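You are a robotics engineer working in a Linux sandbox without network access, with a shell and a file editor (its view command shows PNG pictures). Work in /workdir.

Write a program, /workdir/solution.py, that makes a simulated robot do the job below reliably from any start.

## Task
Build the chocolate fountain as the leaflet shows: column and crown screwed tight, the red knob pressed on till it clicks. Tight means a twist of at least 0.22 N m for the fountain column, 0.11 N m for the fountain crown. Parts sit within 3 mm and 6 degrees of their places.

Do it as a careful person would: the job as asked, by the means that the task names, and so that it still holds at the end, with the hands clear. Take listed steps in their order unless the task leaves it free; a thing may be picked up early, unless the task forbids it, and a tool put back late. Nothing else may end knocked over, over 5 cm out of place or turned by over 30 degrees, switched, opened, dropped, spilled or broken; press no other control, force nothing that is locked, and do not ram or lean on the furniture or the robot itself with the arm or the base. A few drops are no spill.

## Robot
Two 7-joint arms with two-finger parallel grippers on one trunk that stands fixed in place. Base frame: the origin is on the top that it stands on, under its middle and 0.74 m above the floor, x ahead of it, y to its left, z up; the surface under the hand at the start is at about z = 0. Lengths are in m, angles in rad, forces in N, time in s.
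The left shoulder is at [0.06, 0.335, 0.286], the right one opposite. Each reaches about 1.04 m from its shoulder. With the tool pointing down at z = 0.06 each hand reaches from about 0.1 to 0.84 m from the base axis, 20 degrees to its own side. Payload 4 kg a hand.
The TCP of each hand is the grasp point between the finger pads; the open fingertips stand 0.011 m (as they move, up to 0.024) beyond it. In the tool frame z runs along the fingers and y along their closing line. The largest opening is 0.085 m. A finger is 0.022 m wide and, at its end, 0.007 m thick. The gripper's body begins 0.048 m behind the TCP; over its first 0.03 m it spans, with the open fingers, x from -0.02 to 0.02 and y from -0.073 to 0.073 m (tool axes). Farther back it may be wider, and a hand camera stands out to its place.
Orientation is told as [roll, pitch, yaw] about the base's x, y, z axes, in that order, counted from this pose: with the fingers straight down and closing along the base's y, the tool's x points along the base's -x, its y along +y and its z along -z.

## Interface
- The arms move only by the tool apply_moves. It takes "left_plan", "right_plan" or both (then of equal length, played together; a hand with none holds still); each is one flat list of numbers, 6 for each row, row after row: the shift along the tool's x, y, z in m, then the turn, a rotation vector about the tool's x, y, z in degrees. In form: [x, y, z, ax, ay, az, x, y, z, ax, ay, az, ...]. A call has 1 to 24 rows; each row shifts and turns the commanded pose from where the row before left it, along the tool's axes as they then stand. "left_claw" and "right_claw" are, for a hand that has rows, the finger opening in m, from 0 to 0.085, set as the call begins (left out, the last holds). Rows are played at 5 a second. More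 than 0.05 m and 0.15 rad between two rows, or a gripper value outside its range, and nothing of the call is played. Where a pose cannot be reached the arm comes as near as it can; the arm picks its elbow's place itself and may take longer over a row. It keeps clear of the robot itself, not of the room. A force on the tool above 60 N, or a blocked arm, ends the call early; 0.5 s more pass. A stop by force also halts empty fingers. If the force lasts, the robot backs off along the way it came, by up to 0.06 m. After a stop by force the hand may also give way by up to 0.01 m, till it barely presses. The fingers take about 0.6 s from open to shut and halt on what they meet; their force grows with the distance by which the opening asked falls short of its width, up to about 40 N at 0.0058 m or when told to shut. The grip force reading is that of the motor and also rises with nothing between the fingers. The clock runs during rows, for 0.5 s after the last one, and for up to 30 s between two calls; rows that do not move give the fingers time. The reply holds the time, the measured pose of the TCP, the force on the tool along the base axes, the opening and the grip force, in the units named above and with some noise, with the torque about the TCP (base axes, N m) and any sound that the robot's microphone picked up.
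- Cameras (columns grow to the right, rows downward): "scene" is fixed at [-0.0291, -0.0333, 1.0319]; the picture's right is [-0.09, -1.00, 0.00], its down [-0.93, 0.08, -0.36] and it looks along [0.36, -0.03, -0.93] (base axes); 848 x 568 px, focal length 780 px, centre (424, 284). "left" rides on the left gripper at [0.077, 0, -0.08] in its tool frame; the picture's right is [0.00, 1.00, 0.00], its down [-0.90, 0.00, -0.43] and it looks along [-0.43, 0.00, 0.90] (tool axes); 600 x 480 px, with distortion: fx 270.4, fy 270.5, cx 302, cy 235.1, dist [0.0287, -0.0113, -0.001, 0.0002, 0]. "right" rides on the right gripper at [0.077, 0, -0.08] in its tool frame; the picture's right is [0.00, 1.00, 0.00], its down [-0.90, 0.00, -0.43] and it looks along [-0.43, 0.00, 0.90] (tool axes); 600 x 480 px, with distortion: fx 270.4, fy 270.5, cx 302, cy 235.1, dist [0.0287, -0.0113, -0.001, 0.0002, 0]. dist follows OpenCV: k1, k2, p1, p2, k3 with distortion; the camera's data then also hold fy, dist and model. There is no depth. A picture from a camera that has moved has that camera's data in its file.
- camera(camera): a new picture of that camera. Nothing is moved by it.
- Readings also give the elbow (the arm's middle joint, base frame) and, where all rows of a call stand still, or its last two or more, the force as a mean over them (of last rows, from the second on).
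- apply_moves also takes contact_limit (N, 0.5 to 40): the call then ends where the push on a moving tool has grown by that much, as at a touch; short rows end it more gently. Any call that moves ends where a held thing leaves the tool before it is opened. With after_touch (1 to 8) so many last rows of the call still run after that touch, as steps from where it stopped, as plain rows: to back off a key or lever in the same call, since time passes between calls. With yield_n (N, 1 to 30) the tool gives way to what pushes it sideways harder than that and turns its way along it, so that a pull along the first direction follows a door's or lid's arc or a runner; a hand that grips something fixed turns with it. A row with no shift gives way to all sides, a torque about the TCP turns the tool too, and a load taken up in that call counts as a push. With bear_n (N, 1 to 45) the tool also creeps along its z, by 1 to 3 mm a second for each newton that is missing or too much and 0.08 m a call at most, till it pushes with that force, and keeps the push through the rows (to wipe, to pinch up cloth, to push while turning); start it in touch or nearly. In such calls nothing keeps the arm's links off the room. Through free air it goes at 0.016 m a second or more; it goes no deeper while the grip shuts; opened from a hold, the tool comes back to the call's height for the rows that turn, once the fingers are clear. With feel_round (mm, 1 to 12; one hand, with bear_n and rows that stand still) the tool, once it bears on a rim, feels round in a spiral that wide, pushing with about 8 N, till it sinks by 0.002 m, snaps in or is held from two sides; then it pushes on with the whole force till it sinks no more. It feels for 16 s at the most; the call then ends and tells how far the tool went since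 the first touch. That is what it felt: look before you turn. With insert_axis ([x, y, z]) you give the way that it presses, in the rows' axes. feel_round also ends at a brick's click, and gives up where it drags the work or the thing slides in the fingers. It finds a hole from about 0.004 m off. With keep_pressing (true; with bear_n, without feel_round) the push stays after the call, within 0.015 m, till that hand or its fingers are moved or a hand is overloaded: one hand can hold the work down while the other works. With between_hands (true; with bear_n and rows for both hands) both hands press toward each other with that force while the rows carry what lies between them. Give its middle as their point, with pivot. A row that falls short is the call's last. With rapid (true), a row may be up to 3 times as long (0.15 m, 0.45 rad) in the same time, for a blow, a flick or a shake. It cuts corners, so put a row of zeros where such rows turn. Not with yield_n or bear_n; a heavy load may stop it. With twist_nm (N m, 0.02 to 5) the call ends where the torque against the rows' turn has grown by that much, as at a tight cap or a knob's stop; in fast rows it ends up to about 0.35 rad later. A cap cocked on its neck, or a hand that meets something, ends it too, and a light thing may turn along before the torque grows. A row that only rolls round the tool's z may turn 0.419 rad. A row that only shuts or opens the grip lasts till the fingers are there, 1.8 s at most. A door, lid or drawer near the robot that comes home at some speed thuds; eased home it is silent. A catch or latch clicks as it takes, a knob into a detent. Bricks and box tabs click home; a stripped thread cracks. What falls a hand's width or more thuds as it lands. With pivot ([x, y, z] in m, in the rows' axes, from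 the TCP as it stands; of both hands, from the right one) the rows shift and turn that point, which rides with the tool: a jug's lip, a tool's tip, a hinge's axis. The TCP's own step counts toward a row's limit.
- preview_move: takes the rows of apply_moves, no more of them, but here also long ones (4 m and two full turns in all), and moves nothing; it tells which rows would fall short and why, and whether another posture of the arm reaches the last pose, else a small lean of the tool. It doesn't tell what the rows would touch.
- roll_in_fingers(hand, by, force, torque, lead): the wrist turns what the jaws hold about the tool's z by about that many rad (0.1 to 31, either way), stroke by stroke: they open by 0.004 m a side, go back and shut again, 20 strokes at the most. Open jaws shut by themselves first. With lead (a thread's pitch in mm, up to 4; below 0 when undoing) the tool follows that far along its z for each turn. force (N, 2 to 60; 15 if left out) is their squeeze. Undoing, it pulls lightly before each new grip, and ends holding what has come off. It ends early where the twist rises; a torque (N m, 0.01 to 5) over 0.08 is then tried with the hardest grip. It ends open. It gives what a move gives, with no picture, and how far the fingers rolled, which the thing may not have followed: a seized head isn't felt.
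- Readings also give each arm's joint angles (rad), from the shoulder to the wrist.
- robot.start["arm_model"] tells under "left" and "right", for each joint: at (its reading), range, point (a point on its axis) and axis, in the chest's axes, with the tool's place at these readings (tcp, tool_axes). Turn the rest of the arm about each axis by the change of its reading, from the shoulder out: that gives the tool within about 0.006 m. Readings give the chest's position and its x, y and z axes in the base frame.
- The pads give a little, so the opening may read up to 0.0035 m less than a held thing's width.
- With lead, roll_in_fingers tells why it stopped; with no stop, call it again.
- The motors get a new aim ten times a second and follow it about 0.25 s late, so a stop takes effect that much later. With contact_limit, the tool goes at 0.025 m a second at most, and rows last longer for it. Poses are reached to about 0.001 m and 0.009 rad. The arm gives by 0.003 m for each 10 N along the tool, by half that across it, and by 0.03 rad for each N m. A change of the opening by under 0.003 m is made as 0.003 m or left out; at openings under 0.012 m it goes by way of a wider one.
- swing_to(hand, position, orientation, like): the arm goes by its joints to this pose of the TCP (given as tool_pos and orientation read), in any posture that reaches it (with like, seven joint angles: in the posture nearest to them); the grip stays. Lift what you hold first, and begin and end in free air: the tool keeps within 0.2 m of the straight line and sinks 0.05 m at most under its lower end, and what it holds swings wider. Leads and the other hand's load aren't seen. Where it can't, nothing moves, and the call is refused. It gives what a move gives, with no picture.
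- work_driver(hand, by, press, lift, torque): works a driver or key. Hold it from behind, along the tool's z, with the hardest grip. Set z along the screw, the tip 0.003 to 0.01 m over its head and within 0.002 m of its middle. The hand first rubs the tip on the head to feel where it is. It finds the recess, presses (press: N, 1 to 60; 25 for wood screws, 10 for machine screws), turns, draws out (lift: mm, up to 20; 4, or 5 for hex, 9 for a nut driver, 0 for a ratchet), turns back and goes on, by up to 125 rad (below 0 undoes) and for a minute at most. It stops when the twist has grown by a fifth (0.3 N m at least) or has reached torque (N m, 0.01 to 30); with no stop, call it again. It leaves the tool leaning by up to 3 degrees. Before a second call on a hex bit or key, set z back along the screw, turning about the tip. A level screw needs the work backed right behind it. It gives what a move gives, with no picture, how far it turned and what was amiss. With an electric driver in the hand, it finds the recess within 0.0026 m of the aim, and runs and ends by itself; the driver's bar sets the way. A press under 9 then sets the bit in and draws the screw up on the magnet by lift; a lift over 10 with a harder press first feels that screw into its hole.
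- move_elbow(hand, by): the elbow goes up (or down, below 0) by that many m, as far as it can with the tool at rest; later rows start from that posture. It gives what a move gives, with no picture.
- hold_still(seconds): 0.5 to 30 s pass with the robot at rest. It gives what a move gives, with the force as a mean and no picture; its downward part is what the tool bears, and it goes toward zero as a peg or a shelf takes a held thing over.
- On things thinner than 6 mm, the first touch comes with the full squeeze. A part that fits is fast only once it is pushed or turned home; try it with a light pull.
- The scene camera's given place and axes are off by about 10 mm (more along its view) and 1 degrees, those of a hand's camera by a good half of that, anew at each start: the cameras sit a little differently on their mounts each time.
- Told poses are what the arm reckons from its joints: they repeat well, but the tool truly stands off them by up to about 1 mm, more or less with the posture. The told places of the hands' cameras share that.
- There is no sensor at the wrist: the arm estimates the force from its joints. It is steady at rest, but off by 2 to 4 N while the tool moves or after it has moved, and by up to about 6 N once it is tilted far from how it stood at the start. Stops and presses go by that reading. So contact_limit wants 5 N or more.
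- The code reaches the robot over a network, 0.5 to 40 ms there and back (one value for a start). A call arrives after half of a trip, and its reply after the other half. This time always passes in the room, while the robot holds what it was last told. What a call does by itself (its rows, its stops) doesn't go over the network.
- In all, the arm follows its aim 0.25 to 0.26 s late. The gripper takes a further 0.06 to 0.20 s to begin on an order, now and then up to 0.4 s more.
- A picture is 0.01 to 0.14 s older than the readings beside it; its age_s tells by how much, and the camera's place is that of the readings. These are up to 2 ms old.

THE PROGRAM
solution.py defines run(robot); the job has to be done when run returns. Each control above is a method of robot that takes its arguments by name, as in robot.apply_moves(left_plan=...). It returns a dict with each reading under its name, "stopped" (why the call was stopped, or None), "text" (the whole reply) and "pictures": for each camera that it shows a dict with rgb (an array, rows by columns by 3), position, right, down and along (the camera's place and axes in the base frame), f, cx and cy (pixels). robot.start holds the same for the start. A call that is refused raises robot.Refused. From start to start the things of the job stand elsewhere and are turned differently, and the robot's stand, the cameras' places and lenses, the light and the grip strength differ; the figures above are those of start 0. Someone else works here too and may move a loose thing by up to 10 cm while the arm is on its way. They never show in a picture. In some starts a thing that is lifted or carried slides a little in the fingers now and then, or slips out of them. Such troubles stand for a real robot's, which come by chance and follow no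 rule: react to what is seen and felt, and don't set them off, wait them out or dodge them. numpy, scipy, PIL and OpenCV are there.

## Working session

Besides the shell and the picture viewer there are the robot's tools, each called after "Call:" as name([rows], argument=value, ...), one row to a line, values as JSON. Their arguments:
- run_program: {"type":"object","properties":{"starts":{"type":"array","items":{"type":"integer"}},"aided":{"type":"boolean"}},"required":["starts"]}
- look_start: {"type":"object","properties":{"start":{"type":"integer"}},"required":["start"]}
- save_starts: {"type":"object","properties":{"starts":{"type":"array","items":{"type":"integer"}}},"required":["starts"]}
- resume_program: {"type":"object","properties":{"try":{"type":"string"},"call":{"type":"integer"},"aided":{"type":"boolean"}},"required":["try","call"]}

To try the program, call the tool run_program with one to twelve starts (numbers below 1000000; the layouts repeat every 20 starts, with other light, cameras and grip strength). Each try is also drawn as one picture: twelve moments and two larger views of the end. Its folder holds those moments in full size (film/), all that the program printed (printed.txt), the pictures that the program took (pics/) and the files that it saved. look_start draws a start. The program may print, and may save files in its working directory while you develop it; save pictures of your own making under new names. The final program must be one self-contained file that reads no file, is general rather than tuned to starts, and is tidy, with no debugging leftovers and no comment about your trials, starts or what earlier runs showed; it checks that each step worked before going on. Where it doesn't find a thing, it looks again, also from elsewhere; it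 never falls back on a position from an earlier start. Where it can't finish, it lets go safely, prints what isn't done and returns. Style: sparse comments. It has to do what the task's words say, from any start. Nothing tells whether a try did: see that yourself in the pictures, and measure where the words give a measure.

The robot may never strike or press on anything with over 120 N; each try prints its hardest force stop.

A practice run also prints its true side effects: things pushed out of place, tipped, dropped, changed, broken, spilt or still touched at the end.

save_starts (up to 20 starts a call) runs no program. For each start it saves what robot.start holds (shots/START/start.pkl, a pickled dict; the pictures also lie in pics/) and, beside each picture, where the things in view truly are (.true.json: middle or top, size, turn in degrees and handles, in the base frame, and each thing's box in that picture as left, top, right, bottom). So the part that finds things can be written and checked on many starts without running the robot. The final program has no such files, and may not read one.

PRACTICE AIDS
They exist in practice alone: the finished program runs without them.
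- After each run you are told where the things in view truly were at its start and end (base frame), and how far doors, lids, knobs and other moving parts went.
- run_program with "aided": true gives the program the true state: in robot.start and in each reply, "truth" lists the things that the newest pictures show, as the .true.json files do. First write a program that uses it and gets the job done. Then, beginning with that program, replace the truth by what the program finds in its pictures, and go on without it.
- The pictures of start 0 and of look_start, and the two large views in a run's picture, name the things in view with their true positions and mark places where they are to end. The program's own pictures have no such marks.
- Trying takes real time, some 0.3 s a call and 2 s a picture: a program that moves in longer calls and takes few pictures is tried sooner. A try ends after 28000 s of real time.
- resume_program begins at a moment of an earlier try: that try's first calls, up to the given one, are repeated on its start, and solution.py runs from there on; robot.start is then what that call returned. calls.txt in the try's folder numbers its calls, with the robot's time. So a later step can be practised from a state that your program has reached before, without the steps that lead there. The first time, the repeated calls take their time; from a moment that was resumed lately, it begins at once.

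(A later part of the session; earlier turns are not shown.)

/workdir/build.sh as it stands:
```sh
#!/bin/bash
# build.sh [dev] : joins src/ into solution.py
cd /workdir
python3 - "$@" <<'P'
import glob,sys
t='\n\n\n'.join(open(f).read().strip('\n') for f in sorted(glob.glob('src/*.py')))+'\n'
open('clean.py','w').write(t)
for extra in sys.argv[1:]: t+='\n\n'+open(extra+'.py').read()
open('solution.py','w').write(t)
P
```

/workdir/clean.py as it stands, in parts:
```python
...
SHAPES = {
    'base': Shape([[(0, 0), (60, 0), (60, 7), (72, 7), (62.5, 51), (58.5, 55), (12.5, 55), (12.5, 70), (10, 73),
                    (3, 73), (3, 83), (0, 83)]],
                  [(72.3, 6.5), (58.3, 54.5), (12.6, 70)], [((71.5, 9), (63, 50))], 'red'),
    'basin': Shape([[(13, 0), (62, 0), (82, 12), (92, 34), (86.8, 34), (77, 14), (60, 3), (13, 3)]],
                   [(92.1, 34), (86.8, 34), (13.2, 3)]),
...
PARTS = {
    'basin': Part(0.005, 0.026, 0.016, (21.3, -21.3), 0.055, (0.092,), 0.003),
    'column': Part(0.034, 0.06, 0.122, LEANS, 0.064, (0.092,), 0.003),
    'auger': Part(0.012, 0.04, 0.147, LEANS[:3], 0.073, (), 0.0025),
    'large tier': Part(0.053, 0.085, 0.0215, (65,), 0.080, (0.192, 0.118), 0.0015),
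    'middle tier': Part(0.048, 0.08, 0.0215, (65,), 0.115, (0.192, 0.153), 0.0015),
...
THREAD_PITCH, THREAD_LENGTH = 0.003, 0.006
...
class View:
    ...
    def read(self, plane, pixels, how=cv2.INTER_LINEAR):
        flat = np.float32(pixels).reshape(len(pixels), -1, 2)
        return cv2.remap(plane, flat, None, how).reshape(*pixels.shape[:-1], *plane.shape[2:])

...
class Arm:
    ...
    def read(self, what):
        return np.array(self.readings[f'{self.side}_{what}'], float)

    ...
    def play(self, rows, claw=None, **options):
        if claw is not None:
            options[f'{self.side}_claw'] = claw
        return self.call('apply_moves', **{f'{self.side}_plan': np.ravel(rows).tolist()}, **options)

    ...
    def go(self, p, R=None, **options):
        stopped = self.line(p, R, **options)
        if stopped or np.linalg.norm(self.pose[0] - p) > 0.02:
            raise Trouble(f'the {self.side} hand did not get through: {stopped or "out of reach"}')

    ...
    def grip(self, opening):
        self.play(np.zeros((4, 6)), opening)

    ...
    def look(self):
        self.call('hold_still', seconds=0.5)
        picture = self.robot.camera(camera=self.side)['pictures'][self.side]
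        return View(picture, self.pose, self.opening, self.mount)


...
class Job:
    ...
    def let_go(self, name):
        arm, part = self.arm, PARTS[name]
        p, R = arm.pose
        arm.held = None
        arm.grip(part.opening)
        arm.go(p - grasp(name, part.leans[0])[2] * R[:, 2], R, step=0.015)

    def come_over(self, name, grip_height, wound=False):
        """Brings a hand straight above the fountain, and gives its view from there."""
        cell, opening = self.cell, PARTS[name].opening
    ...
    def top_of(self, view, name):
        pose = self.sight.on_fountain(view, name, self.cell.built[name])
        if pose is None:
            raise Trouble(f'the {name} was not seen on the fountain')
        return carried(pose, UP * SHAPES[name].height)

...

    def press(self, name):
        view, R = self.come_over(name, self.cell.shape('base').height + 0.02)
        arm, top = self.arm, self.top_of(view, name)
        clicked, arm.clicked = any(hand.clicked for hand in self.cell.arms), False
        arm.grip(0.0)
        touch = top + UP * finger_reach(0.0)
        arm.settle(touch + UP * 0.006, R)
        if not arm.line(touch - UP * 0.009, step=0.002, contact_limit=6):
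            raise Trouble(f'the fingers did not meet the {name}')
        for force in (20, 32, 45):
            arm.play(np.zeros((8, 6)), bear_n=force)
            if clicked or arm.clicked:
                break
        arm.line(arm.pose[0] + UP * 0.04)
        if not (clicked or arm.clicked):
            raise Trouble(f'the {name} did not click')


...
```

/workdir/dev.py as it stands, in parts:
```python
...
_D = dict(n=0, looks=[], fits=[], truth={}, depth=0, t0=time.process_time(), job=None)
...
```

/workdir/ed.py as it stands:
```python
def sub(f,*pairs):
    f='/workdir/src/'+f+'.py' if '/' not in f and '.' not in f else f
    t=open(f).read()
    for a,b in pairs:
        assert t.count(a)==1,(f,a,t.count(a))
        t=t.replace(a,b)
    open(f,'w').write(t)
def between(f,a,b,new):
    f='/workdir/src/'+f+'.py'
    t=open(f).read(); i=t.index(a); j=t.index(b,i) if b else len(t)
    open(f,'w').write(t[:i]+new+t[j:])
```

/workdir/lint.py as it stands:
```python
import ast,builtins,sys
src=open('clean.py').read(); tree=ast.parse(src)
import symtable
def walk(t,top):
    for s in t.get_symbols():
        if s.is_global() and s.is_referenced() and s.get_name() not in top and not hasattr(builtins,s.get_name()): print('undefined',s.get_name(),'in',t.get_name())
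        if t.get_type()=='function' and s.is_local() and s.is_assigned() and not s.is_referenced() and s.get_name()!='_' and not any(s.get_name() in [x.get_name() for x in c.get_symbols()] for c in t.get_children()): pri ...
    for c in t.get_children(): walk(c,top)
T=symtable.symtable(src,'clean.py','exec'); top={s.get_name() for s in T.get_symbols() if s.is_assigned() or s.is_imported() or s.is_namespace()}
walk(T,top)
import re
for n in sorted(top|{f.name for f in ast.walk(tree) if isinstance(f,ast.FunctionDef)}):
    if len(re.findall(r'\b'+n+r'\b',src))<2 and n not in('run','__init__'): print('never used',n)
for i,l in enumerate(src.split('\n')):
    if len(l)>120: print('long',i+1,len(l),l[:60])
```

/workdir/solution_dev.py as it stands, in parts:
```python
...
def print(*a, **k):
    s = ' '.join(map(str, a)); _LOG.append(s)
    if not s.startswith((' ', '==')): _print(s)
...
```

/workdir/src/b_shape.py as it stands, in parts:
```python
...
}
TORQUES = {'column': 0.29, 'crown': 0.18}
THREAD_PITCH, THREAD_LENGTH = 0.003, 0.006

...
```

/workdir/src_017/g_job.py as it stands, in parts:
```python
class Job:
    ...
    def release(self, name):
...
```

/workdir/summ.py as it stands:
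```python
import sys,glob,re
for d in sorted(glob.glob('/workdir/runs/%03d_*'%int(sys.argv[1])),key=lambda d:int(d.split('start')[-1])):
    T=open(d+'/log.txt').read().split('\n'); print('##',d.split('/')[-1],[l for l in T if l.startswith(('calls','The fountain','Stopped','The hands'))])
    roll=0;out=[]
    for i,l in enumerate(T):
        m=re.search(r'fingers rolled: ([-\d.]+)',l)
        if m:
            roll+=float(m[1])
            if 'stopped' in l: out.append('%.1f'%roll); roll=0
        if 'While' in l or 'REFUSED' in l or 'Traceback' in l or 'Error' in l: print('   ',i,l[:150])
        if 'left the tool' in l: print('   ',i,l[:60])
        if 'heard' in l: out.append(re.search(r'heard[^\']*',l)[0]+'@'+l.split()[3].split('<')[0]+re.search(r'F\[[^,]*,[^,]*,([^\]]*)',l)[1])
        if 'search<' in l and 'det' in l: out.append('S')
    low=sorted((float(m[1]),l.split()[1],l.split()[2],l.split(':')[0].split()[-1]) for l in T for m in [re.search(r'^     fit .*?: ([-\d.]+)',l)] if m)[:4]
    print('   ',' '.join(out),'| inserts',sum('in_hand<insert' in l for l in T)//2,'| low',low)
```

```bash
cd /workdir; cat > solution.py <<'E'
import numpy as np
def run(robot):
    h='left'
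    def yaws():
        t={x['name']:x for x in robot.camera(camera='left')['truth']}
        return '[%s]'%' '.join('%s %.0f %s'%(n[9:12],t[n]['yaw'],t[n]['centre'] if 'base' in n else '') for n in ('fountain base','fountain column','fountain crown') if n in t and t[n]['centre'][2]>0.03)
    def show(r):
        extra=[l[:150] for l in r['text'].split('\n') if not l.startswith(('time:','left_','right_','chest','left joints','right joints'))]
        print('%.1f'%np.degrees(r[h+'_orientation'][2]),r[h+'_tool_pos'],r[h+'_wrist_force'],r[h+'_ft_torque'],r[h+'_grip_width'],yaws(),extra or '')
    show(robot.hold_still(seconds=1))
    show(robot.apply_moves(left_plan=[0]*24,left_claw=0.0))
    show(robot.apply_moves(left_plan=[0,0,0,0,0,3]*10))
    for i in range(10):
        r=robot.apply_moves(left_plan=[0,0,0,0,0,1]+[0]*12); show(r)
        if r[h+'_ft_torque'][2]>0.5: break
    show(robot.apply_moves(left_plan=[0]*24,left_claw=0.075))
E
```

```text
(no output)
```

Call:
resume_program(try="020_start8", call=116, aided=true)

```text
start 8: the program ran to its end; ended at 281 s after 28 calls; force stops 0; side effects: none; picture: runs/026_start8/film.png
truly, at the start (base frame, m): fountain base middle [0.298, -0.098, 0.042], turned -105.0 degrees; fountain basin middle [0.345, 0.218, 0.021], turned -94.0 degrees; fountain auger middle [0.265, 0.073, 0.097], turned -94.0 degrees; large fountain tier middle [0.356, -0.433, 0.02], turned -93.0 degrees; middle fountain tier middle [0.233, -0.301, 0.02], turned -93.0 degrees; small fountain tier middle [0.21, -0.445, 0.02], turned -93.0 degrees; fountain column middle [0.375, 0.066, 0.079], turned -94.0 degrees; fountain crown middle [0.204, 0.267, 0.019], turned -94.0 degrees; auger knob middle [0.198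, 0.167, 0.016], turned -94.0 degrees; basin tray middle [0.302, 0.176, 0.017], turned -94.0 degrees; leaflet middle [0.592, -0.109, 0.133], turned -92.0 degrees; tier tray middle [0.299, -0.375, 0.006], turned -93.0 degrees; checked tea towel middle [0.608, -0.597, 0.023], its own corners [[0.498, -0.538, 0.001], [0.564, -0.687, 0.001], [0.655, -0.733, 0.019], [0.614, -0.437, 0.001]], 23% lying open
truly, at the end (base frame, m): fountain base middle [0.299, -0.097, 0.042], turned -109.0 degrees; fountain basin middle [0.298, -0.097, 0.072], turned -141.0 degrees; fountain auger middle [0.265, 0.073, 0.097], turned -94.0 degrees; large fountain tier middle [0.356, -0.433, 0.02], turned -93.0 degrees; middle fountain tier middle [0.233, -0.301, 0.02], turned -93.0 degrees; small fountain tier middle [0.21, -0.445, 0.02], turned -93.0 degrees; fountain column middle [0.299, -0.097, 0.134], turned -62.0 degrees; fountain crown middle [0.204, 0.267, 0.019], turned -94.0 degrees; auger knob middle [0.198, 0.167, 0.016], turned -94.0 degrees; leaflet middle [0.592, -0.109, 0.133], turned -92.0 degrees; basin tray middle [0.302, 0.176, 0.017], turned -94.0 degrees; tier tray middle [0.299, -0.375, 0.006], turned -93.0 degrees
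-120.3 [0.2976, -0.0987, 0.2033] [3.4, 0.1, 0.8] [0.15, 0.29, 0.02] 0.0598 [bas -105 [0.298, -0.098, 0.042] col -107 ] 
-120.3 [0.2976, -0.0987, 0.2034] [3.2, 0.1, 0.9] [0.2, 0.22, 0.03] 0.0337 [bas -105 [0.298, -0.098, 0.042] col -107 ] 
-150.2 [0.2973, -0.0985, 0.2031] [1.5, -0.9, -1.3] [0.28, 0.02, -0.01] 0.0337 [bas -105 [0.298, -0.098, 0.042] col -137 ] 
-151.2 [0.2973, -0.0985, 0.2031] [1.6, -1.3, -1.1] [0.3, 0.06, -0.02] 0.0337 [bas -105 [0.298, -0.098, 0.042] col -138 ] 
-152.2 [0.2973, -0.0985, 0.2031] [1.2, -1.5, -0.9] [0.32, 0.07, -0.04] 0.0337 [bas -105 [0.298, -0.098, 0.042] col -139 ] 
-153.2 [0.2973, -0.0985, 0.2031] [1.0, -1.1, -0.7] [0.28, 0.0, -0.07] 0.0337 [bas -105 [0.298, -0.098, 0.042] col -140 ] 
-154.2 [0.2973, -0.0985, 0.2031] [1.2, -1.0, -0.6] [0.26, -0.02, 0.02] 0.0337 [bas -105 [0.298, -0.098, 0.042] col -141 ] 
-155.2 [0.2973, -0.0985, 0.2031] [1.0, -0.8, -0.3] [0.29, 0.07, -0.04] 0.0337 [bas -105 [0.298, -0.098, 0.042] col -142 ] 
-156.2 [0.2973, -0.0985, 0.2031] [0.8, -0.7, 0.0] [0.26, -0.06, -0.04] 0.0337 [bas -105 [0.298, -0.098, 0.042] col -143 ] 
-157.1 [0.298, -0.0981, 0.2042] [0.4, -0.3, 2.3] [0.34, -0.17, 0.01] 0.0337 [bas -109 [0.299, -0.097, 0.042] col -59 ] 
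-158.1 [0.2981, -0.098, 0.2042] [1.0, -1.7, 0.2] [0.42, -0.14, -0.06] 0.0337 [bas -109 [0.299, -0.097, 0.042] col -60 ] 
-159.1 [0.298, -0.098, 0.2042] [0.9, -2.1, 1.0] [0.44, 0.02, -0.08] 0.0337 [bas -109 [0.299, -0.097, 0.042] col -61 ] 
-160.1 [0.298, -0.098, 0.2042] [0.1, -2.2, 1.1] [0.35, -0.18, 0.0] 0.0337 [bas -109 [0.299, -0.097, 0.042] col -62 ] 
-160.2 [0.298, -0.0979, 0.2041] [-0.4, -1.4, 1.1] [0.29, -0.21, -0.07] 0.0755 [bas -109 [0.299, -0.097, 0.042] col -62 ]
```

```bash
cd /workdir; grep "twist" runs/020_start{15,12,13}/printed.txt | cut -c1-100; cat > meas.py <<'E'
import numpy as np
def run(robot):
    h='left'
    def yaws():
        t={x['name']:x for x in robot.camera(camera='left')['truth']}
        return '[%s]'%' '.join('%s %.0f'%(n[9:12],t[n]['yaw']) for n in ('fountain base','fountain column','fountain crown') if n in t and t[n]['centre'][2]>0.03)
    def T(r): 
        s=[l for l in r['text'].split('\n') if 'heard' in l or 'stopped' in l or 'rolled' in l]
        if s: print(s)
        return r[h+'_ft_torque'][2]
    def rest(claw): return T(robot.apply_moves(left_plan=[0]*30,left_claw=claw))
    def measure(width,claw,top=0.4,n=12):
        print('open %.2f'%rest(width+0.008),yaws(),end=' '); t0=rest(claw); print('shut %.2f'%t0,end=' ')
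        for i in range(n):
            r=robot.apply_moves(left_plan=[0,0,0,0,0,0.7]+[0]*12); t=T(r); print('%.1f:%.2f'%(np.degrees(r[h+'_orientation'][2]),t)+yaws(),end=' ')
            if t-t0>top: break
        print('released %.2f'%rest(width+0.008),yaws())
    def roll(torque,force=25):
        r=robot.roll_in_fingers(hand=h,by=3.0,force=force,torque=torque,lead=3); T(r); print('roll',torque,yaws(),'%.1f'%np.degrees(r[h+'_orientation'][2]))
    PLAN
E
sed 's/PLAN/measure(0.034,0.0)/' meas.py > solution.py
```

```text
runs/020_start15/printed.txt:  #118 268s l screw<run<run p[0.3432 0.0316 0.2026] o[  -0.2    0.1 -10
runs/020_start15/printed.txt:  #296 579s l screw<run<run p[0.3437 0.032  0.232 ] o[   0.    -0.1 -13
runs/020_start12/printed.txt:  #118 267s l screw<run<run p[ 0.344  -0.0306  0.2036] o[   0.1    0.  
runs/020_start12/printed.txt:  #325 600s l screw<run<run p[ 0.3447 -0.0299  0.2335] o[   0.     0.3 
runs/020_start13/printed.txt:  #115 266s l screw<run<run p[ 0.2801 -0.0029  0.2034] o[   0.     0.5 
runs/020_start13/printed.txt:  #292 577s l screw<run<run p[ 0.2805 -0.0024  0.2322] o[   0.2    0.2 
```

Call:
resume_program(try="020_start15", call=118, aided=true)

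```text
start 15: the program ran to its end; ended at 286 s after 27 calls; force stops 0; side effects: none; picture: runs/027_start15/film.png
truly, at the start (base frame, m): fountain base middle [0.343, 0.031, 0.042], turned -90.0 degrees; fountain basin middle [0.365, 0.36, 0.021], turned -90.0 degrees; fountain auger middle [0.295, 0.21, 0.097], turned -90.0 degrees; large fountain tier middle [0.38, -0.277, 0.02], turned -94.0 degrees; middle fountain tier middle [0.258, -0.145, 0.02], turned -94.0 degrees; small fountain tier middle [0.234, -0.288, 0.02], turned -94.0 degrees; fountain column middle [0.405, 0.21, 0.079], turned -90.0 degrees; fountain crown middle [0.222, 0.4, 0.019], turned -90.0 degrees; auger knob middle [0.222, 0.3, 0.016], turned -90.0 degrees; leaflet middle [0.59, 0.045, 0.133], turned -90.0 degrees; basin tray middle [0.325, 0.315, 0.017], turned -90.0 degrees; tier tray middle [0.324, -0.219, 0.006], turned -94.0 degrees
truly, at the end (base frame, m): fountain base middle [0.343, 0.031, 0.042], turned -90.0 degrees; fountain basin middle [0.343, 0.032, 0.072], turned 165.0 degrees; fountain auger middle [0.295, 0.21, 0.097], turned -90.0 degrees; large fountain tier middle [0.38, -0.277, 0.02], turned -94.0 degrees; middle fountain tier middle [0.258, -0.145, 0.02], turned -94.0 degrees; small fountain tier middle [0.234, -0.288, 0.02], turned -94.0 degrees; fountain column middle [0.343, 0.031, 0.133], turned -171.0 degrees; fountain crown middle [0.222, 0.4, 0.019], turned -90.0 degrees; auger knob middle [0.222, 0.3, 0.016], turned -90.0 degrees; leaflet middle [0.59, 0.045, 0.133], turned -90.0 degrees; tier tray middle [0.324, -0.219, 0.006], turned -94.0 degrees; basin tray middle [0.325, 0.315, 0.017], turned -90.0 degrees
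open -0.08 [bas -90 col -168] shut -0.04 -109.3:-0.01[bas -90 col -169] -110.1:0.02[bas -90 col -169] -110.6:-0.08[bas -90 col -170] -111.5:0.22[bas -90 col -170] -111.8:0.25[bas -90 col -170] -112.4:0.31[bas -90 col -170] -113.0:0.19[bas -90 col -170] -113.7:0.34[bas -90 col -171] -114.4:0.30[bas -90 col -171] -114.9:0.30[bas -90 col -171] -115.7:0.42[bas -90 col -171] released 0.17 [bas -90 col -171]
```

```bash
cd /workdir; cat > meas.py <<'E'
import numpy as np
def run(robot):
    h='left'
    def yaws():
        t={x['name']:x for x in robot.camera(camera='left')['truth']}
        return '[%s]'%' '.join('%.0f'%(t[n]['yaw']) for n in ('fountain base','fountain column','fountain crown') if n in t and t[n]['centre'][2]>0.03)
    def T(r): 
        s=[l for l in r['text'].split('\n') if 'heard' in l or 'stopped' in l or 'rolled' in l]
        if s: print(s)
        return r[h+'_ft_torque'][2],r[h+'_orientation'][2]
    def rest(claw): return T(robot.apply_moves(left_plan=[0]*30,left_claw=claw))
    def wring(width,angle,rows=2):
        t0,a0=rest(0.0)
        t1,a1=T(robot.apply_moves(left_plan=[0,0,0,0,0,angle/rows]*rows+[0]*18)); y=yaws()
        t2,a2=rest(width+0.008)
        print('turn %.1f: went %.1f grew %.2f | drop %.2f spring %.2f'%(angle,np.degrees(a0-a1),t1-t0,t1-t2,(a1-a2)/0.03),y,yaws())
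    def roll(torque,force=25):
        r=robot.roll_in_fingers(hand=h,by=3.0,force=force,torque=torque,lead=3); T(r); print('roll',torque,yaws(),'%.1f'%np.degrees(r[h+'_orientation'][2]))
    print(yaws())
    PLAN
E
sed 's/PLAN/for a in (1.5,1.5,1.5,1.5,2,3,4,6,8): wring(0.034,a)/' meas.py > solution.py
```

```text
(no output)
```

Call:
resume_program(try="020_start15", call=118, aided=true)

```text
start 15: the program ran to its end; ended at 315 s after 46 calls; force stops 0; side effects: none; picture: runs/028_start15/film.png
truly, at the start (base frame, m): fountain base middle [0.343, 0.031, 0.042], turned -90.0 degrees; fountain basin middle [0.365, 0.36, 0.021], turned -90.0 degrees; fountain auger middle [0.295, 0.21, 0.097], turned -90.0 degrees; large fountain tier middle [0.38, -0.277, 0.02], turned -94.0 degrees; middle fountain tier middle [0.258, -0.145, 0.02], turned -94.0 degrees; small fountain tier middle [0.234, -0.288, 0.02], turned -94.0 degrees; fountain column middle [0.405, 0.21, 0.079], turned -90.0 degrees; fountain crown middle [0.222, 0.4, 0.019], turned -90.0 degrees; auger knob middle [0.222, 0.3, 0.016], turned -90.0 degrees; leaflet middle [0.59, 0.045, 0.133], turned -90.0 degrees; basin tray middle [0.325, 0.315, 0.017], turned -90.0 degrees; tier tray middle [0.324, -0.219, 0.006], turned -94.0 degrees
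truly, at the end (base frame, m): fountain base middle [0.343, 0.031, 0.042], turned -89.0 degrees; fountain basin middle [0.343, 0.032, 0.072], turned 165.0 degrees; fountain auger middle [0.295, 0.21, 0.097], turned -90.0 degrees; large fountain tier middle [0.38, -0.277, 0.02], turned -94.0 degrees; middle fountain tier middle [0.258, -0.145, 0.02], turned -94.0 degrees; small fountain tier middle [0.234, -0.288, 0.02], turned -94.0 degrees; fountain column middle [0.343, 0.031, 0.133], turned 162.0 degrees; fountain crown middle [0.222, 0.4, 0.019], turned -90.0 degrees; auger knob middle [0.222, 0.3, 0.016], turned -90.0 degrees; leaflet middle [0.59, 0.045, 0.133], turned -90.0 degrees; tier tray middle [0.324, -0.219, 0.006], turned -94.0 degrees; basin tray middle [0.325, 0.315, 0.017], turned -90.0 degrees
[-90 -168]
turn 1.5: went 1.3 grew 0.29 | drop 0.13 spring 0.07 [-90 -169] [-90 -169]
turn 1.5: went 1.2 grew 0.41 | drop 0.24 spring 0.30 [-90 -170] [-90 -170]
turn 1.5: went 0.9 grew 0.32 | drop 0.28 spring 0.30 [-90 -170] [-90 -170]
turn 1.5: went 0.7 grew 0.48 | drop 0.43 spring 0.37 [-90 -171] [-90 -171]
turn 2.0: went 1.8 grew 0.25 | drop 0.28 spring 0.27 [-89 162] [-89 162]
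turn 3.0: went 2.3 grew 0.39 | drop 0.36 spring 0.37 [-89 162] [-89 162]
turn 4.0: went 2.9 grew 0.60 | drop 0.53 spring 0.60 [-89 162] [-89 162]
turn 6.0: went 5.4 grew 0.31 | drop 0.35 spring 0.37 [-89 162] [-89 162]
turn 8.0: went 7.7 grew 0.21 | drop 0.29 spring 0.37 [-89 162] [-89 162]
```

```bash
cd /workdir; sed 's/PLAN/for a in (1.5,1.5,1.5,1.5,1.5,1.5,1.5,2,3,4,6,8): wring(0.056,a)/' meas.py > solution.py
```

```text
(no output)
```

Call:
resume_program(try="020_start15", call=296, aided=true)

```text
start 15: the program ran to its end; ended at 642 s after 61 calls; force stops 0; side effects: none; picture: runs/029_start15/film.png
truly, at the start (base frame, m): fountain base middle [0.343, 0.031, 0.042], turned -90.0 degrees; fountain basin middle [0.365, 0.36, 0.021], turned -90.0 degrees; fountain auger middle [0.295, 0.21, 0.097], turned -90.0 degrees; large fountain tier middle [0.38, -0.277, 0.02], turned -94.0 degrees; middle fountain tier middle [0.258, -0.145, 0.02], turned -94.0 degrees; small fountain tier middle [0.234, -0.288, 0.02], turned -94.0 degrees; fountain column middle [0.405, 0.21, 0.079], turned -90.0 degrees; fountain crown middle [0.222, 0.4, 0.019], turned -90.0 degrees; auger knob middle [0.222, 0.3, 0.016], turned -90.0 degrees; leaflet middle [0.59, 0.045, 0.133], turned -90.0 degrees; basin tray middle [0.325, 0.315, 0.017], turned -90.0 degrees; tier tray middle [0.324, -0.219, 0.006], turned -94.0 degrees
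truly, at the end (base frame, m): fountain base middle [0.344, 0.032, 0.042], turned -99.0 degrees; fountain basin middle [0.344, 0.033, 0.072], turned 156.0 degrees; fountain auger middle [0.344, 0.032, 0.163], turned -144.0 degrees; large fountain tier middle [0.344, 0.032, 0.096], turned -110.0 degrees; middle fountain tier middle [0.344, 0.031, 0.131], turned -140.0 degrees; small fountain tier middle [0.344, 0.032, 0.166], turned -95.0 degrees; fountain column middle [0.344, 0.032, 0.133], turned 175.0 degrees; fountain crown middle [0.344, 0.032, 0.213], turned -91.0 degrees; auger knob middle [0.222, 0.3, 0.016], turned -90.0 degrees; leaflet middle [0.59, 0.045, 0.133], turned -90.0 degrees; tier tray middle [0.324, -0.219, 0.006], turned -94.0 degrees; basin tray middle [0.325, 0.315, 0.017], turned -90.0 degrees
[-90 -172 -75]
turn 1.5: went 0.9 grew 0.22 | drop 0.18 spring 0.27 [-90 -172 -76] [-90 -172 -76]
turn 1.5: went 1.2 grew 0.14 | drop 0.21 spring 0.00 [-90 -172 -77] [-90 -172 -77]
turn 1.5: went 1.4 grew 0.19 | drop 0.20 spring 0.27 [-90 -172 -78] [-90 -172 -79]
turn 1.5: went 0.5 grew 0.41 | drop 0.50 spring 0.60 [-90 -172 -79] [-90 -172 -79]
turn 1.5: went 0.7 grew 0.39 | drop 0.38 spring 0.30 [-90 -172 -79] [-90 -172 -79]
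turn 1.5: went 1.1 grew 0.22 | drop 0.36 spring 0.30 [-90 -172 -79] [-90 -172 -79]
turn 1.5: went 0.9 grew 0.36 | drop 0.32 spring 0.30 [-90 -172 -79] [-90 -172 -79]
turn 2.0: went 1.7 grew 0.23 | drop 0.18 spring 0.30 [-90 -172 -79] [-90 -172 -79]
turn 3.0: went 1.9 grew 0.62 | drop 0.53 spring 0.63 [-90 -172 -79] [-90 -172 -79]
turn 4.0: went 2.6 grew 0.58 | drop 0.68 spring 0.87 [-90 -174 -81] [-90 -174 -81]
turn 6.0: went 4.6 grew 0.79 | drop 0.69 spring 0.73 [-94 -179 -86] [-94 -179 -86]
turn 8.0: went 7.0 grew 0.54 | drop 0.56 spring 0.60 [-99 175 -92] [-99 175 -91]
```

```bash
cd /workdir; python3 - <<'E'
t=open('meas.py').read()
t=t.replace("""'%.0f'%(t[n]['yaw']) for""","""'%.0f'%(t[n]['yaw'])+(' z%.0f %.0f'%(t[n]['centre'][2]*1000,t[n]['foot_top_z'][0]*1000) if 'column' in n else '') for""")
open('meas.py','w').write(t)
E
sed 's/PLAN/for a in (1.5,1.5,1.5,1.5,2,-1.5,-1.5,-2,-3,-4,-4,-4,-4,-4,-4,-4,-6,-8,-8,-8,-8,-8,-8,-8): wring(0.034,a)\n    print([x for x in robot.camera(camera="left")["truth"] if "column" in x["name"]])/' meas.py > solution.py
```

```text
(no output)
```

Call:
resume_program(try="020_start15", call=118, aided=true)

```text
start 15: the program ran to its end; ended at 394 s after 122 calls; force stops 0; side effects: none; picture: runs/030_start15/film.png
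truly, at the start (base frame, m): fountain base middle [0.343, 0.031, 0.042], turned -90.0 degrees; fountain basin middle [0.365, 0.36, 0.021], turned -90.0 degrees; fountain auger middle [0.295, 0.21, 0.097], turned -90.0 degrees; large fountain tier middle [0.38, -0.277, 0.02], turned -94.0 degrees; middle fountain tier middle [0.258, -0.145, 0.02], turned -94.0 degrees; small fountain tier middle [0.234, -0.288, 0.02], turned -94.0 degrees; fountain column middle [0.405, 0.21, 0.079], turned -90.0 degrees; fountain crown middle [0.222, 0.4, 0.019], turned -90.0 degrees; auger knob middle [0.222, 0.3, 0.016], turned -90.0 degrees; leaflet middle [0.59, 0.045, 0.133], turned -90.0 degrees; basin tray middle [0.325, 0.315, 0.017], turned -90.0 degrees; tier tray middle [0.324, -0.219, 0.006], turned -94.0 degrees
truly, at the end (base frame, m): fountain base middle [0.343, 0.032, 0.042], turned -88.0 degrees; fountain basin middle [0.343, 0.033, 0.072], turned 166.0 degrees; fountain auger middle [0.295, 0.21, 0.097], turned -90.0 degrees; large fountain tier middle [0.38, -0.277, 0.02], turned -94.0 degrees; middle fountain tier middle [0.258, -0.145, 0.02], turned -94.0 degrees; small fountain tier middle [0.234, -0.288, 0.02], turned -94.0 degrees; fountain column middle [0.343, 0.032, 0.133], turned 163.0 degrees; fountain crown middle [0.222, 0.4, 0.019], turned -90.0 degrees; auger knob middle [0.222, 0.3, 0.016], turned -90.0 degrees; leaflet middle [0.59, 0.045, 0.133], turned -90.0 degrees; tier tray middle [0.324, -0.219, 0.006], turned -94.0 degrees; basin tray middle [0.325, 0.315, 0.017], turned -90.0 degrees
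[-90 -168 z133 58]
turn 1.5: went 1.3 grew 0.29 | drop 0.13 spring 0.07 [-90 -169 z133 58] [-90 -169 z133 58]
turn 1.5: went 1.2 grew 0.41 | drop 0.24 spring 0.30 [-90 -170 z133 58] [-90 -170 z133 58]
turn 1.5: went 0.9 grew 0.32 | drop 0.27 spring 0.30 [-90 -170 z133 58] [-90 -170 z133 58]
turn 1.5: went 0.7 grew 0.34 | drop 0.38 spring 0.37 [-90 -171 z133 58] [-90 -171 z133 58]
turn 2.0: went 1.8 grew 0.20 | drop 0.27 spring 0.27 [-89 162 z133 58] [-89 162 z133 58]
turn -1.5: went -0.7 grew -0.36 | drop -0.38 spring -0.57 [-89 162 z133 58] [-89 162 z133 58]
turn -1.5: went -0.7 grew -0.29 | drop -0.46 spring -0.57 [-89 162 z133 58] [-89 162 z133 58]
turn -2.0: went -1.0 grew -0.31 | drop -0.54 spring -0.47 [-89 162 z133 58] [-89 162 z133 58]
turn -3.0: went -2.4 grew -0.52 | drop -0.31 spring -0.30 [-89 162 z133 58] [-89 162 z133 58]
turn -4.0: went -3.6 grew -0.09 | drop -0.39 spring -0.27 [-89 162 z133 58] [-89 162 z133 58]
turn -4.0: went -3.9 grew -0.30 | drop -0.27 spring 0.00 [-89 162 z133 58] [-89 162 z133 58]
turn -4.0: went -3.4 grew -0.27 | drop -0.19 spring -0.30 [-89 162 z133 58] [-89 162 z133 58]
turn -4.0: went -3.1 grew -0.69 | drop -0.65 spring -0.63 [-89 162 z133 58] [-89 162 z133 58]
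turn -4.0: went -3.4 grew -0.22 | drop -0.24 spring -0.37 [-89 162 z133 58] [-89 162 z133 58]
turn -4.0: went -3.3 grew -0.53 | drop -0.36 spring -0.30 [-89 162 z133 58] [-89 162 z133 58]
turn -4.0: went -3.4 grew -0.35 | drop -0.25 spring -0.37 [-89 162 z133 58] [-89 162 z133 58]
turn -6.0: went -5.5 grew -0.10 | drop -0.18 spring -0.30 [-89 162 z133 58] [-89 162 z133 58]
turn -8.0: went -7.3 grew -0.65 | drop -0.53 spring -0.33 [-88 163 z133 58] [-88 163 z133 58]
turn -8.0: went -7.5 grew -0.14 | drop -0.07 spring -0.30 [-88 163 z133 58] [-88 163 z133 58]
turn -8.0: went -7.5 grew -0.34 | drop -0.45 spring -0.30 [-88 163 z133 58] [-88 163 z133 58]
turn -8.0: went -7.0 grew -0.27 | drop -0.38 spring -0.67 [-88 163 z133 58] [-88 163 z133 58]
turn -8.0: went -7.3 grew -0.38 | drop -0.23 spring -0.30 [-88 163 z133 58] [-88 163 z133 58]
turn -8.0: went -7.4 grew -0.04 | drop -0.30 spring -0.30 [-88 163 z133 58] [-88 163 z133 58]
turn -8.0: went -7.3 grew -0.41 | drop -0.37 spring -0.27 [-88 163 z133 58] [-88 163 z133 58]
[{'name': 'fountain column', 'centre': [0.343, 0.032, 0.133], 'size': [0.049, 0.049, 0.15], 'yaw': 163.0, 'tilt': 0, 'foot_top_z': [0.058, 0.208]}]
```

```bash
cd /workdir; python3 - <<'E'
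from ed import *
sub('b_shape',("TORQUES = {'column': 0.29, 'crown': 0.18}\n","# The twist to screw with, and the twist that a part then has to bear. What the crown bears, the column bears too.\nTORQUES = {'column': 0.4, 'crown': 0.33}\nPROOF_TWIST = 0.3\n"))
sub('g_job',("""        arm.grip(part.opening)
        arm.go(hover)
        height = self.top_of(arm.look(), name)[2] - SHAPES[name].height
        if not reply['stopped'] or height > part.rest - THREAD_LENGTH + 0.0025:
""","""        tight = reply['stopped'] and any(self.twist_borne(name) >= PROOF_TWIST for _ in range(6))
        arm.grip(part.opening)
        arm.go(hover)
        height = self.top_of(arm.look(), name)[2] - SHAPES[name].height
        if not tight or height > part.rest - THREAD_LENGTH + 0.0025:
"""),
("""    def press(self, name):
""","""    def twist_borne(self, name):
        \"\"\"Turns a part on a little. The reading drifts as the arm moves, so the twist is what it falls by on release.\"\"\"
        arm = self.arm
        arm.grip(0.0)
        arm.play([[0, 0, 0, 0, 0, 0.8]] * 2 + [[0] * 6] * 3)
        loaded = arm.read('ft_torque')[2]
        arm.grip(PARTS[name].width + 0.008)
        return loaded - arm.read('ft_torque')[2]

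    def press(self, name):
"""))
t=open('dev.py').read()
t=t.replace("def run(robot):","""def _yaws(arm):
    if 'truth' not in arm.robot.start: return ''
    t = {x['name']: x for x in arm.robot.r.camera(camera=arm.side)['truth']}; _D['n'] += 1
    return '[%s]' % ' '.join('%.0f' % t[n]['yaw'] for n in ('fountain base', 'fountain column', 'fountain crown') if n in t and t[n]['centre'][2] > 0.03)
_twist0, _come0 = Job.twist_borne, Job.come_over
def _twist(self, name):
    a = _yaws(self.arm); r = _twist0(self, name); print('     TWIST', name, a, '%.2f' % r, _yaws(self.arm)); return r
def _come(self, name, *a, **k):
    r = _come0(self, name, *a, **k); print('     TWIST over', name, _yaws(self.arm)); return r
Job.twist_borne, Job.come_over = _twist, _come
def run(robot):""")
open('dev.py','w').write(t)
t=open('summ.py').read()
t=t.replace("        if 'search<'","        if 'TWIST' in l: out.append(re.sub(r'TWIST|column|crown|over|knob','',l).strip())\n        if 'search<'")
t=t.replace("print('   ',' '.join(out),'| inserts',sum('in_hand<insert' in l for l in T)//2,'| low',low)","print('   ',' '.join(out),'| inserts',sum('in_hand<insert' in l for l in T)//2,*(['| low',low] if len(sys.argv)>2 else []))")
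open('summ.py','w').write(t)
E
./build.sh dev; python3 -c "import solution"; python3 lint.py | grep -v ^unused
```

```text
long 1161 121         """Turns a part on a little. The reading drifts as t
```

Call:
run_program(starts=[6,8,15,19,27,32], aided=true)

```text
start 6: the program ran to its end; ended at 698 s after 381 calls; force stops 0; side effects: none; picture: runs/031_start6/film.png
truly, at the start (base frame, m): fountain base middle [0.282, 0.037, 0.042], turned -100.0 degrees; fountain basin middle [0.365, 0.36, 0.021], turned -90.0 degrees; fountain auger middle [0.295, 0.21, 0.097], turned -90.0 degrees; large fountain tier middle [0.381, -0.284, 0.02], turned -87.0 degrees; middle fountain tier middle [0.245, -0.166, 0.02], turned -87.0 degrees; small fountain tier middle [0.237, -0.312, 0.02], turned -87.0 degrees; fountain column middle [0.405, 0.21, 0.079], turned -90.0 degrees; fountain crown middle [0.222, 0.4, 0.019], turned -90.0 degrees; auger knob middle [0.222, 0.3, 0.016], turned -90.0 degrees; leaflet middle [0.59, 0.058, 0.133], turned -90.0 degrees; tier tray middle [0.318, -0.232, 0.006], turned -87.0 degrees; basin tray middle [0.325, 0.315, 0.017], turned -90.0 degrees
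truly, at the end (base frame, m): fountain base middle [0.283, 0.039, 0.042], turned -107.0 degrees; fountain basin middle [0.282, 0.039, 0.072], turned -173.0 degrees; fountain auger middle [0.283, 0.039, 0.163], turned -109.0 degrees; large fountain tier middle [0.282, 0.039, 0.096], turned -109.0 degrees; middle fountain tier middle [0.283, 0.038, 0.131], turned -124.0 degrees; small fountain tier middle [0.283, 0.04, 0.166], turned -64.0 degrees; fountain column middle [0.283, 0.039, 0.133], turned 162.0 degrees; fountain crown middle [0.283, 0.039, 0.213], turned -127.0 degrees; auger knob middle [0.283, 0.039, 0.255], turned -151.0 degrees
While trying to put on the knob: the knob has been moved.
The fountain is built.
calls 381 looks 73 cpu 69

start 8: the program ran to its end; ended at 698 s after 372 calls; force stops 0; side effects: none; picture: runs/031_start8/film.png
truly, at the start (base frame, m): fountain base middle [0.298, -0.098, 0.042], turned -105.0 degrees; fountain basin middle [0.345, 0.218, 0.021], turned -94.0 degrees; fountain auger middle [0.265, 0.073, 0.097], turned -94.0 degrees; large fountain tier middle [0.356, -0.433, 0.02], turned -93.0 degrees; middle fountain tier middle [0.233, -0.301, 0.02], turned -93.0 degrees; small fountain tier middle [0.21, -0.445, 0.02], turned -93.0 degrees; fountain column middle [0.375, 0.066, 0.079], turned -94.0 degrees; fountain crown middle [0.204, 0.267, 0.019], turned -94.0 degrees; auger knob middle [0.198, 0.167, 0.016], turned -94.0 degrees; basin tray middle [0.302, 0.176, 0.017], turned -94.0 degrees; leaflet middle [0.592, -0.109, 0.133], turned -92.0 degrees; tier tray middle [0.299, -0.375, 0.006], turned -93.0 degrees; checked tea towel middle [0.608, -0.597, 0.023], its own corners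 [[0.498, -0.538, 0.001], [0.564, -0.687, 0.001], [0.655, -0.733, 0.019], [0.614, -0.437, 0.001]], 23% lying open
truly, at the end (base frame, m): fountain base middle [0.296, -0.1, 0.042], turned -120.0 degrees; fountain basin middle [0.296, -0.101, 0.072], turned -154.0 degrees; fountain auger middle [0.295, -0.1, 0.163], turned 160.0 degrees; large fountain tier middle [0.296, -0.1, 0.096], turned -112.0 degrees; middle fountain tier middle [0.296, -0.101, 0.131], turned -112.0 degrees; small fountain tier middle [0.296, -0.1, 0.166], turned -38.0 degrees; fountain column middle [0.296, -0.1, 0.133], turned -163.0 degrees; fountain crown middle [0.296, -0.1, 0.213], turned -82.0 degrees; auger knob middle [0.295, -0.1, 0.255], turned -33.0 degrees
The fountain is built.
calls 372 looks 71 cpu 65

start 15: the program ran to its end; ended at 691 s after 392 calls; force stops 0; side effects: none; picture: runs/031_start15/film.png
truly, at the start (base frame, m): fountain base middle [0.343, 0.031, 0.042], turned -90.0 degrees; fountain basin middle [0.365, 0.36, 0.021], turned -90.0 degrees; fountain auger middle [0.295, 0.21, 0.097], turned -90.0 degrees; large fountain tier middle [0.38, -0.277, 0.02], turned -94.0 degrees; middle fountain tier middle [0.258, -0.145, 0.02], turned -94.0 degrees; small fountain tier middle [0.234, -0.288, 0.02], turned -94.0 degrees; fountain column middle [0.405, 0.21, 0.079], turned -90.0 degrees; fountain crown middle [0.222, 0.4, 0.019], turned -90.0 degrees; auger knob middle [0.222, 0.3, 0.016], turned -90.0 degrees; leaflet middle [0.59, 0.045, 0.133], turned -90.0 degrees; basin tray middle [0.325, 0.315, 0.017], turned -90.0 degrees; tier tray middle [0.324, -0.219, 0.006], turned -94.0 degrees
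truly, at the end (base frame, m): fountain base middle [0.343, 0.031, 0.042], turned -90.0 degrees; fountain basin middle [0.343, 0.032, 0.072], turned 165.0 degrees; fountain auger middle [0.344, 0.031, 0.163], turned -135.0 degrees; large fountain tier middle [0.343, 0.031, 0.096], turned -94.0 degrees; middle fountain tier middle [0.343, 0.031, 0.131], turned -125.0 degrees; small fountain tier middle [0.343, 0.031, 0.166], turned -79.0 degrees; fountain column middle [0.343, 0.031, 0.133], turned -172.0 degrees; fountain crown middle [0.343, 0.031, 0.213], turned -76.0 degrees; auger knob middle [0.344, 0.031, 0.255], turned -75.0 degrees
The fountain is built.
calls 392 looks 71 cpu 68

start 19: the program ran to its end; ended at 684 s after 381 calls; force stops 0; side effects: none; picture: runs/031_start19/film.png
truly, at the start (base frame, m): fountain base middle [0.365, -0.055, 0.042], turned -107.0 degrees; fountain basin middle [0.415, 0.26, 0.021], turned -90.0 degrees; fountain auger middle [0.345, 0.11, 0.097], turned -90.0 degrees; large fountain tier middle [0.428, -0.376, 0.02], turned -91.0 degrees; middle fountain tier middle [0.3, -0.249, 0.02], turned -91.0 degrees; small fountain tier middle [0.283, -0.393, 0.02], turned -91.0 degrees; fountain column middle [0.455, 0.11, 0.079], turned -90.0 degrees; fountain crown middle [0.272, 0.3, 0.019], turned -90.0 degrees; auger knob middle [0.272, 0.2, 0.016], turned -90.0 degrees; basin tray middle [0.375, 0.215, 0.017], turned -90.0 degrees; leaflet middle [0.642, -0.01, 0.133], turned -88.0 degrees; tier tray middle [0.369, -0.32, 0.006], turned -91.0 degrees
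truly, at the end (base frame, m): fountain base middle [0.365, -0.055, 0.042], turned -107.0 degrees; fountain basin middle [0.365, -0.055, 0.072], turned 75.0 degrees; fountain auger middle [0.366, -0.055, 0.163], turned -150.0 degrees; large fountain tier middle [0.366, -0.055, 0.096], turned -79.0 degrees; middle fountain tier middle [0.366, -0.055, 0.131], turned -110.0 degrees; small fountain tier middle [0.366, -0.056, 0.166], turned -48.0 degrees; fountain column middle [0.365, -0.055, 0.133], turned -174.0 degrees; fountain crown middle [0.365, -0.055, 0.213], turned -173.0 degrees; auger knob middle [0.366, -0.055, 0.255], turned -15.0 degrees
The fountain is built.
calls 381 looks 72 cpu 65

start 27: the program ran to its end; ended at 697 s after 384 calls; force stops 0; side effects: none; picture: runs/031_start27/film.png
truly, at the start (base frame, m): fountain base middle [0.301, -0.031, 0.042], turned -89.0 degrees; fountain basin middle [0.365, 0.31, 0.021], turned -90.0 degrees; fountain auger middle [0.295, 0.16, 0.097], turned -90.0 degrees; large fountain tier middle [0.379, -0.33, 0.02], turned -85.0 degrees; middle fountain tier middle [0.239, -0.215, 0.02], turned -85.0 degrees; small fountain tier middle [0.236, -0.361, 0.02], turned -85.0 degrees; fountain column middle [0.405, 0.16, 0.079], turned -90.0 degrees; fountain crown middle [0.222, 0.35, 0.019], turned -90.0 degrees; auger knob middle [0.222, 0.25, 0.016], turned -90.0 degrees; leaflet middle [0.6, 0.007, 0.133], turned -90.0 degrees; tier tray middle [0.315, -0.28, 0.006], turned -85.0 degrees; basin tray middle [0.325, 0.265, 0.017], turned -90.0 degrees
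truly, at the end (base frame, m): fountain base middle [0.302, -0.028, 0.042], turned -137.0 degrees; fountain basin middle [0.301, -0.028, 0.072], turned 162.0 degrees; fountain auger middle [0.302, -0.028, 0.163], turned -121.0 degrees; large fountain tier middle [0.302, -0.028, 0.096], turned -106.0 degrees; middle fountain tier middle [0.302, -0.029, 0.131], turned -120.0 degrees; small fountain tier middle [0.302, -0.029, 0.166], turned -60.0 degrees; fountain column middle [0.302, -0.028, 0.133], turned 107.0 degrees; fountain crown middle [0.302, -0.028, 0.213], turned -65.0 degrees; auger knob middle [0.302, -0.028, 0.255], turned -15.0 degrees
The fountain is built.
calls 384 looks 73 cpu 64

start 32: the program ran to its end; ended at 672 s after 378 calls; force stops 0; side effects: none; picture: runs/031_start32/film.png
truly, at the start (base frame, m): fountain base middle [0.345, -0.03, 0.042], turned -89.0 degrees; fountain basin middle [0.365, 0.31, 0.021], turned -90.0 degrees; fountain auger middle [0.295, 0.16, 0.097], turned -90.0 degrees; large fountain tier middle [0.357, -0.35, 0.02], turned -98.0 degrees; middle fountain tier middle [0.246, -0.207, 0.02], turned -98.0 degrees; small fountain tier middle [0.211, -0.349, 0.02], turned -98.0 degrees; fountain column middle [0.405, 0.16, 0.079], turned -90.0 degrees; fountain crown middle [0.222, 0.35, 0.019], turned -90.0 degrees; auger knob middle [0.222, 0.25, 0.016], turned -90.0 degrees; basin tray middle [0.325, 0.265, 0.017], turned -90.0 degrees; leaflet middle [0.592, 0.004, 0.133], turned -92.0 degrees; tier tray middle [0.305, -0.287, 0.006], turned -98.0 degrees
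truly, at the end (base frame, m): fountain base middle [0.343, -0.03, 0.042], turned -99.0 degrees; fountain basin middle [0.343, -0.029, 0.072], turned 74.0 degrees; fountain auger middle [0.343, -0.03, 0.163], turned -171.0 degrees; large fountain tier middle [0.343, -0.03, 0.096], turned -92.0 degrees; middle fountain tier middle [0.343, -0.03, 0.131], turned -138.0 degrees; small fountain tier middle [0.343, -0.03, 0.166], turned -75.0 degrees; fountain column middle [0.343, -0.03, 0.133], turned -170.0 degrees; fountain crown middle [0.343, -0.03, 0.213], turned -69.0 degrees; auger knob middle [0.343, -0.03, 0.255], turned 0.0 degrees
The fountain is built.
calls 378 looks 73 cpu 64
```

```bash
cd /workdir; python3 summ.py 31; grep "twist at\|stopped" runs/031_start27/log.txt | grep screw | cut -c1-330
```

```text
## 031_start6 ['The fountain is built.', 'calls 381 looks 73 cpu 69']
    383 While trying to put on the knob: the knob has been moved.
    [-100 -180] 12.7 [-103 169] 0.49 [-103 169] [-103 169 -120] 12.5 [-107 162 -125] 0.19 [-107 162 -127] [-107 162 -127] 0.77 [-107 162 -127] [-107 162 -127] heard: snap@press 32.3 | inserts 7
## 031_start8 ['The fountain is built.', 'calls 372 looks 71 cpu 65']
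    [-105 -138] 14.3 [-118 -159] 0.49 [-118 -159] [-118 -159 -79] 12.4 [-120 -163 -79] 0.19 [-120 -163 -80] [-120 -163 -80] 0.21 [-120 -163 -81] [-120 -163 -81] 0.88 [-120 -163 -82] [-120 -163 -82] heard: snap@press 31.6 | inserts 7
## 031_start15 ['The fountain is built.', 'calls 392 looks 71 cpu 68']
    [-90 -165] 12.7 [-90 -172] 0.53 [-90 -172] [-90 -172 -75] 12.4 [-90 -172 -72] 0.19 [-90 -172 -74] [-90 -172 -74] 0.18 [-90 -172 -75] [-90 -172 -75] 0.22 [-90 -172 -75] [-90 -172 -75] 0.12 [-90 -172 -75] [-90 -172 -75] 0.14 [-90 -172 -75] [-90 -172 -75] 0.52 [-90 -172 -76] [-90 -172 -76] heard: snap@press 32.2 | inserts 7
## 031_start19 ['The fountain is built.', 'calls 381 looks 72 cpu 65']
    [-107 -164] 12.7 [-107 -169] 0.28 [-107 -170] [-107 -170] 0.26 [-107 -170] [-107 -170] 0.43 [-107 -171] [-107 -171 -170] 12.4 [-107 -174 -170] 0.19 [-107 -174 -172] [-107 -174 -172] 0.18 [-107 -174 -173] [-107 -174 -173] 0.66 [-107 -174 -173] [-107 -174 -173] heard: snap@press 20.3 | inserts 8
## 031_start27 ['The fountain is built.', 'calls 384 looks 73 cpu 64']
    [-89 165] 13.7 [-136 112] 0.62 [-136 112] [-136 112 -60] 12.4 [-137 107 -63] 0.19 [-137 107 -64] [-137 107 -64] 0.42 [-137 107 -65] [-137 107 -65] heard: snap@press 20.2 | inserts 9
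## 031_start32 ['The fountain is built.', 'calls 378 looks 73 cpu 64']
    [-89 -150] 12.7 [-93 -161] 0.57 [-93 -161] [-93 -161 -60] 12.5 [-99 -170 -67] 0.21 [-99 -170 -68] [-99 -170 -68] 0.33 [-99 -170 -69] [-99 -170 -69] heard: snap@press 19.9 | inserts 9
  #119 281s l screw<run<run p[ 0.3021 -0.0288  0.2017] o[   0.     0.2 -146.5] F[-0.4, 2.4, -0.5] w0.0508 q[ 1.2  0.4  0.3  1.7 -0.1  1.  -1.4] >> ['fingers rolled: 1.693', 'strokes: 4', 'stopped: the twist at the wrist rose to the torque asked for']
  #326 626s l screw<run<run p[ 0.3022 -0.0287  0.2327] o[  -0.3   -0.1 -137.5] F[-1.1, 2.1, -1.4] w0.0680 q[ 1.7  0.5  1.1  1.7 -0.5  1.2 -1.2] >> ['fingers rolled: 0.367', 'strokes: 2', 'stopped: the twist at the wrist rose to the torque asked for']
```

```bash
cd /workdir; python3 - <<'E'
from ed import *
sub('b_shape',("TORQUES = {'column': 0.4, 'crown': 0.33}\nPROOF_TWIST = 0.3\n","TORQUES = {'column': 0.27, 'crown': 0.18}\nPROOF_TWIST = 0.32\n"))
between('g_job',"    def twist_borne","    def press",'''    def twist_borne(self, name):
        """Turns a part on by small steps. The reading drifts with motion, so the twist is its fall on release."""
        arm = self.arm
        arm.grip(0.0)
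        slack = loaded = arm.read('ft_torque')[2]
        for _ in range(10):
            arm.play([[0, 0, 0, 0, 0, 0.6]] + [[0] * 6] * 3)
            loaded = arm.read('ft_torque')[2]
            if loaded - slack > PROOF_TWIST + 0.04:
                break
        arm.grip(PARTS[name].width + 0.008)
        return loaded - arm.read('ft_torque')[2]

''')
sub('g_job',("for _ in range(6))","for _ in range(4))"))
E
./build.sh dev; python3 -c "import solution"; python3 lint.py | grep -v ^unused
```

```text
(no output)
```

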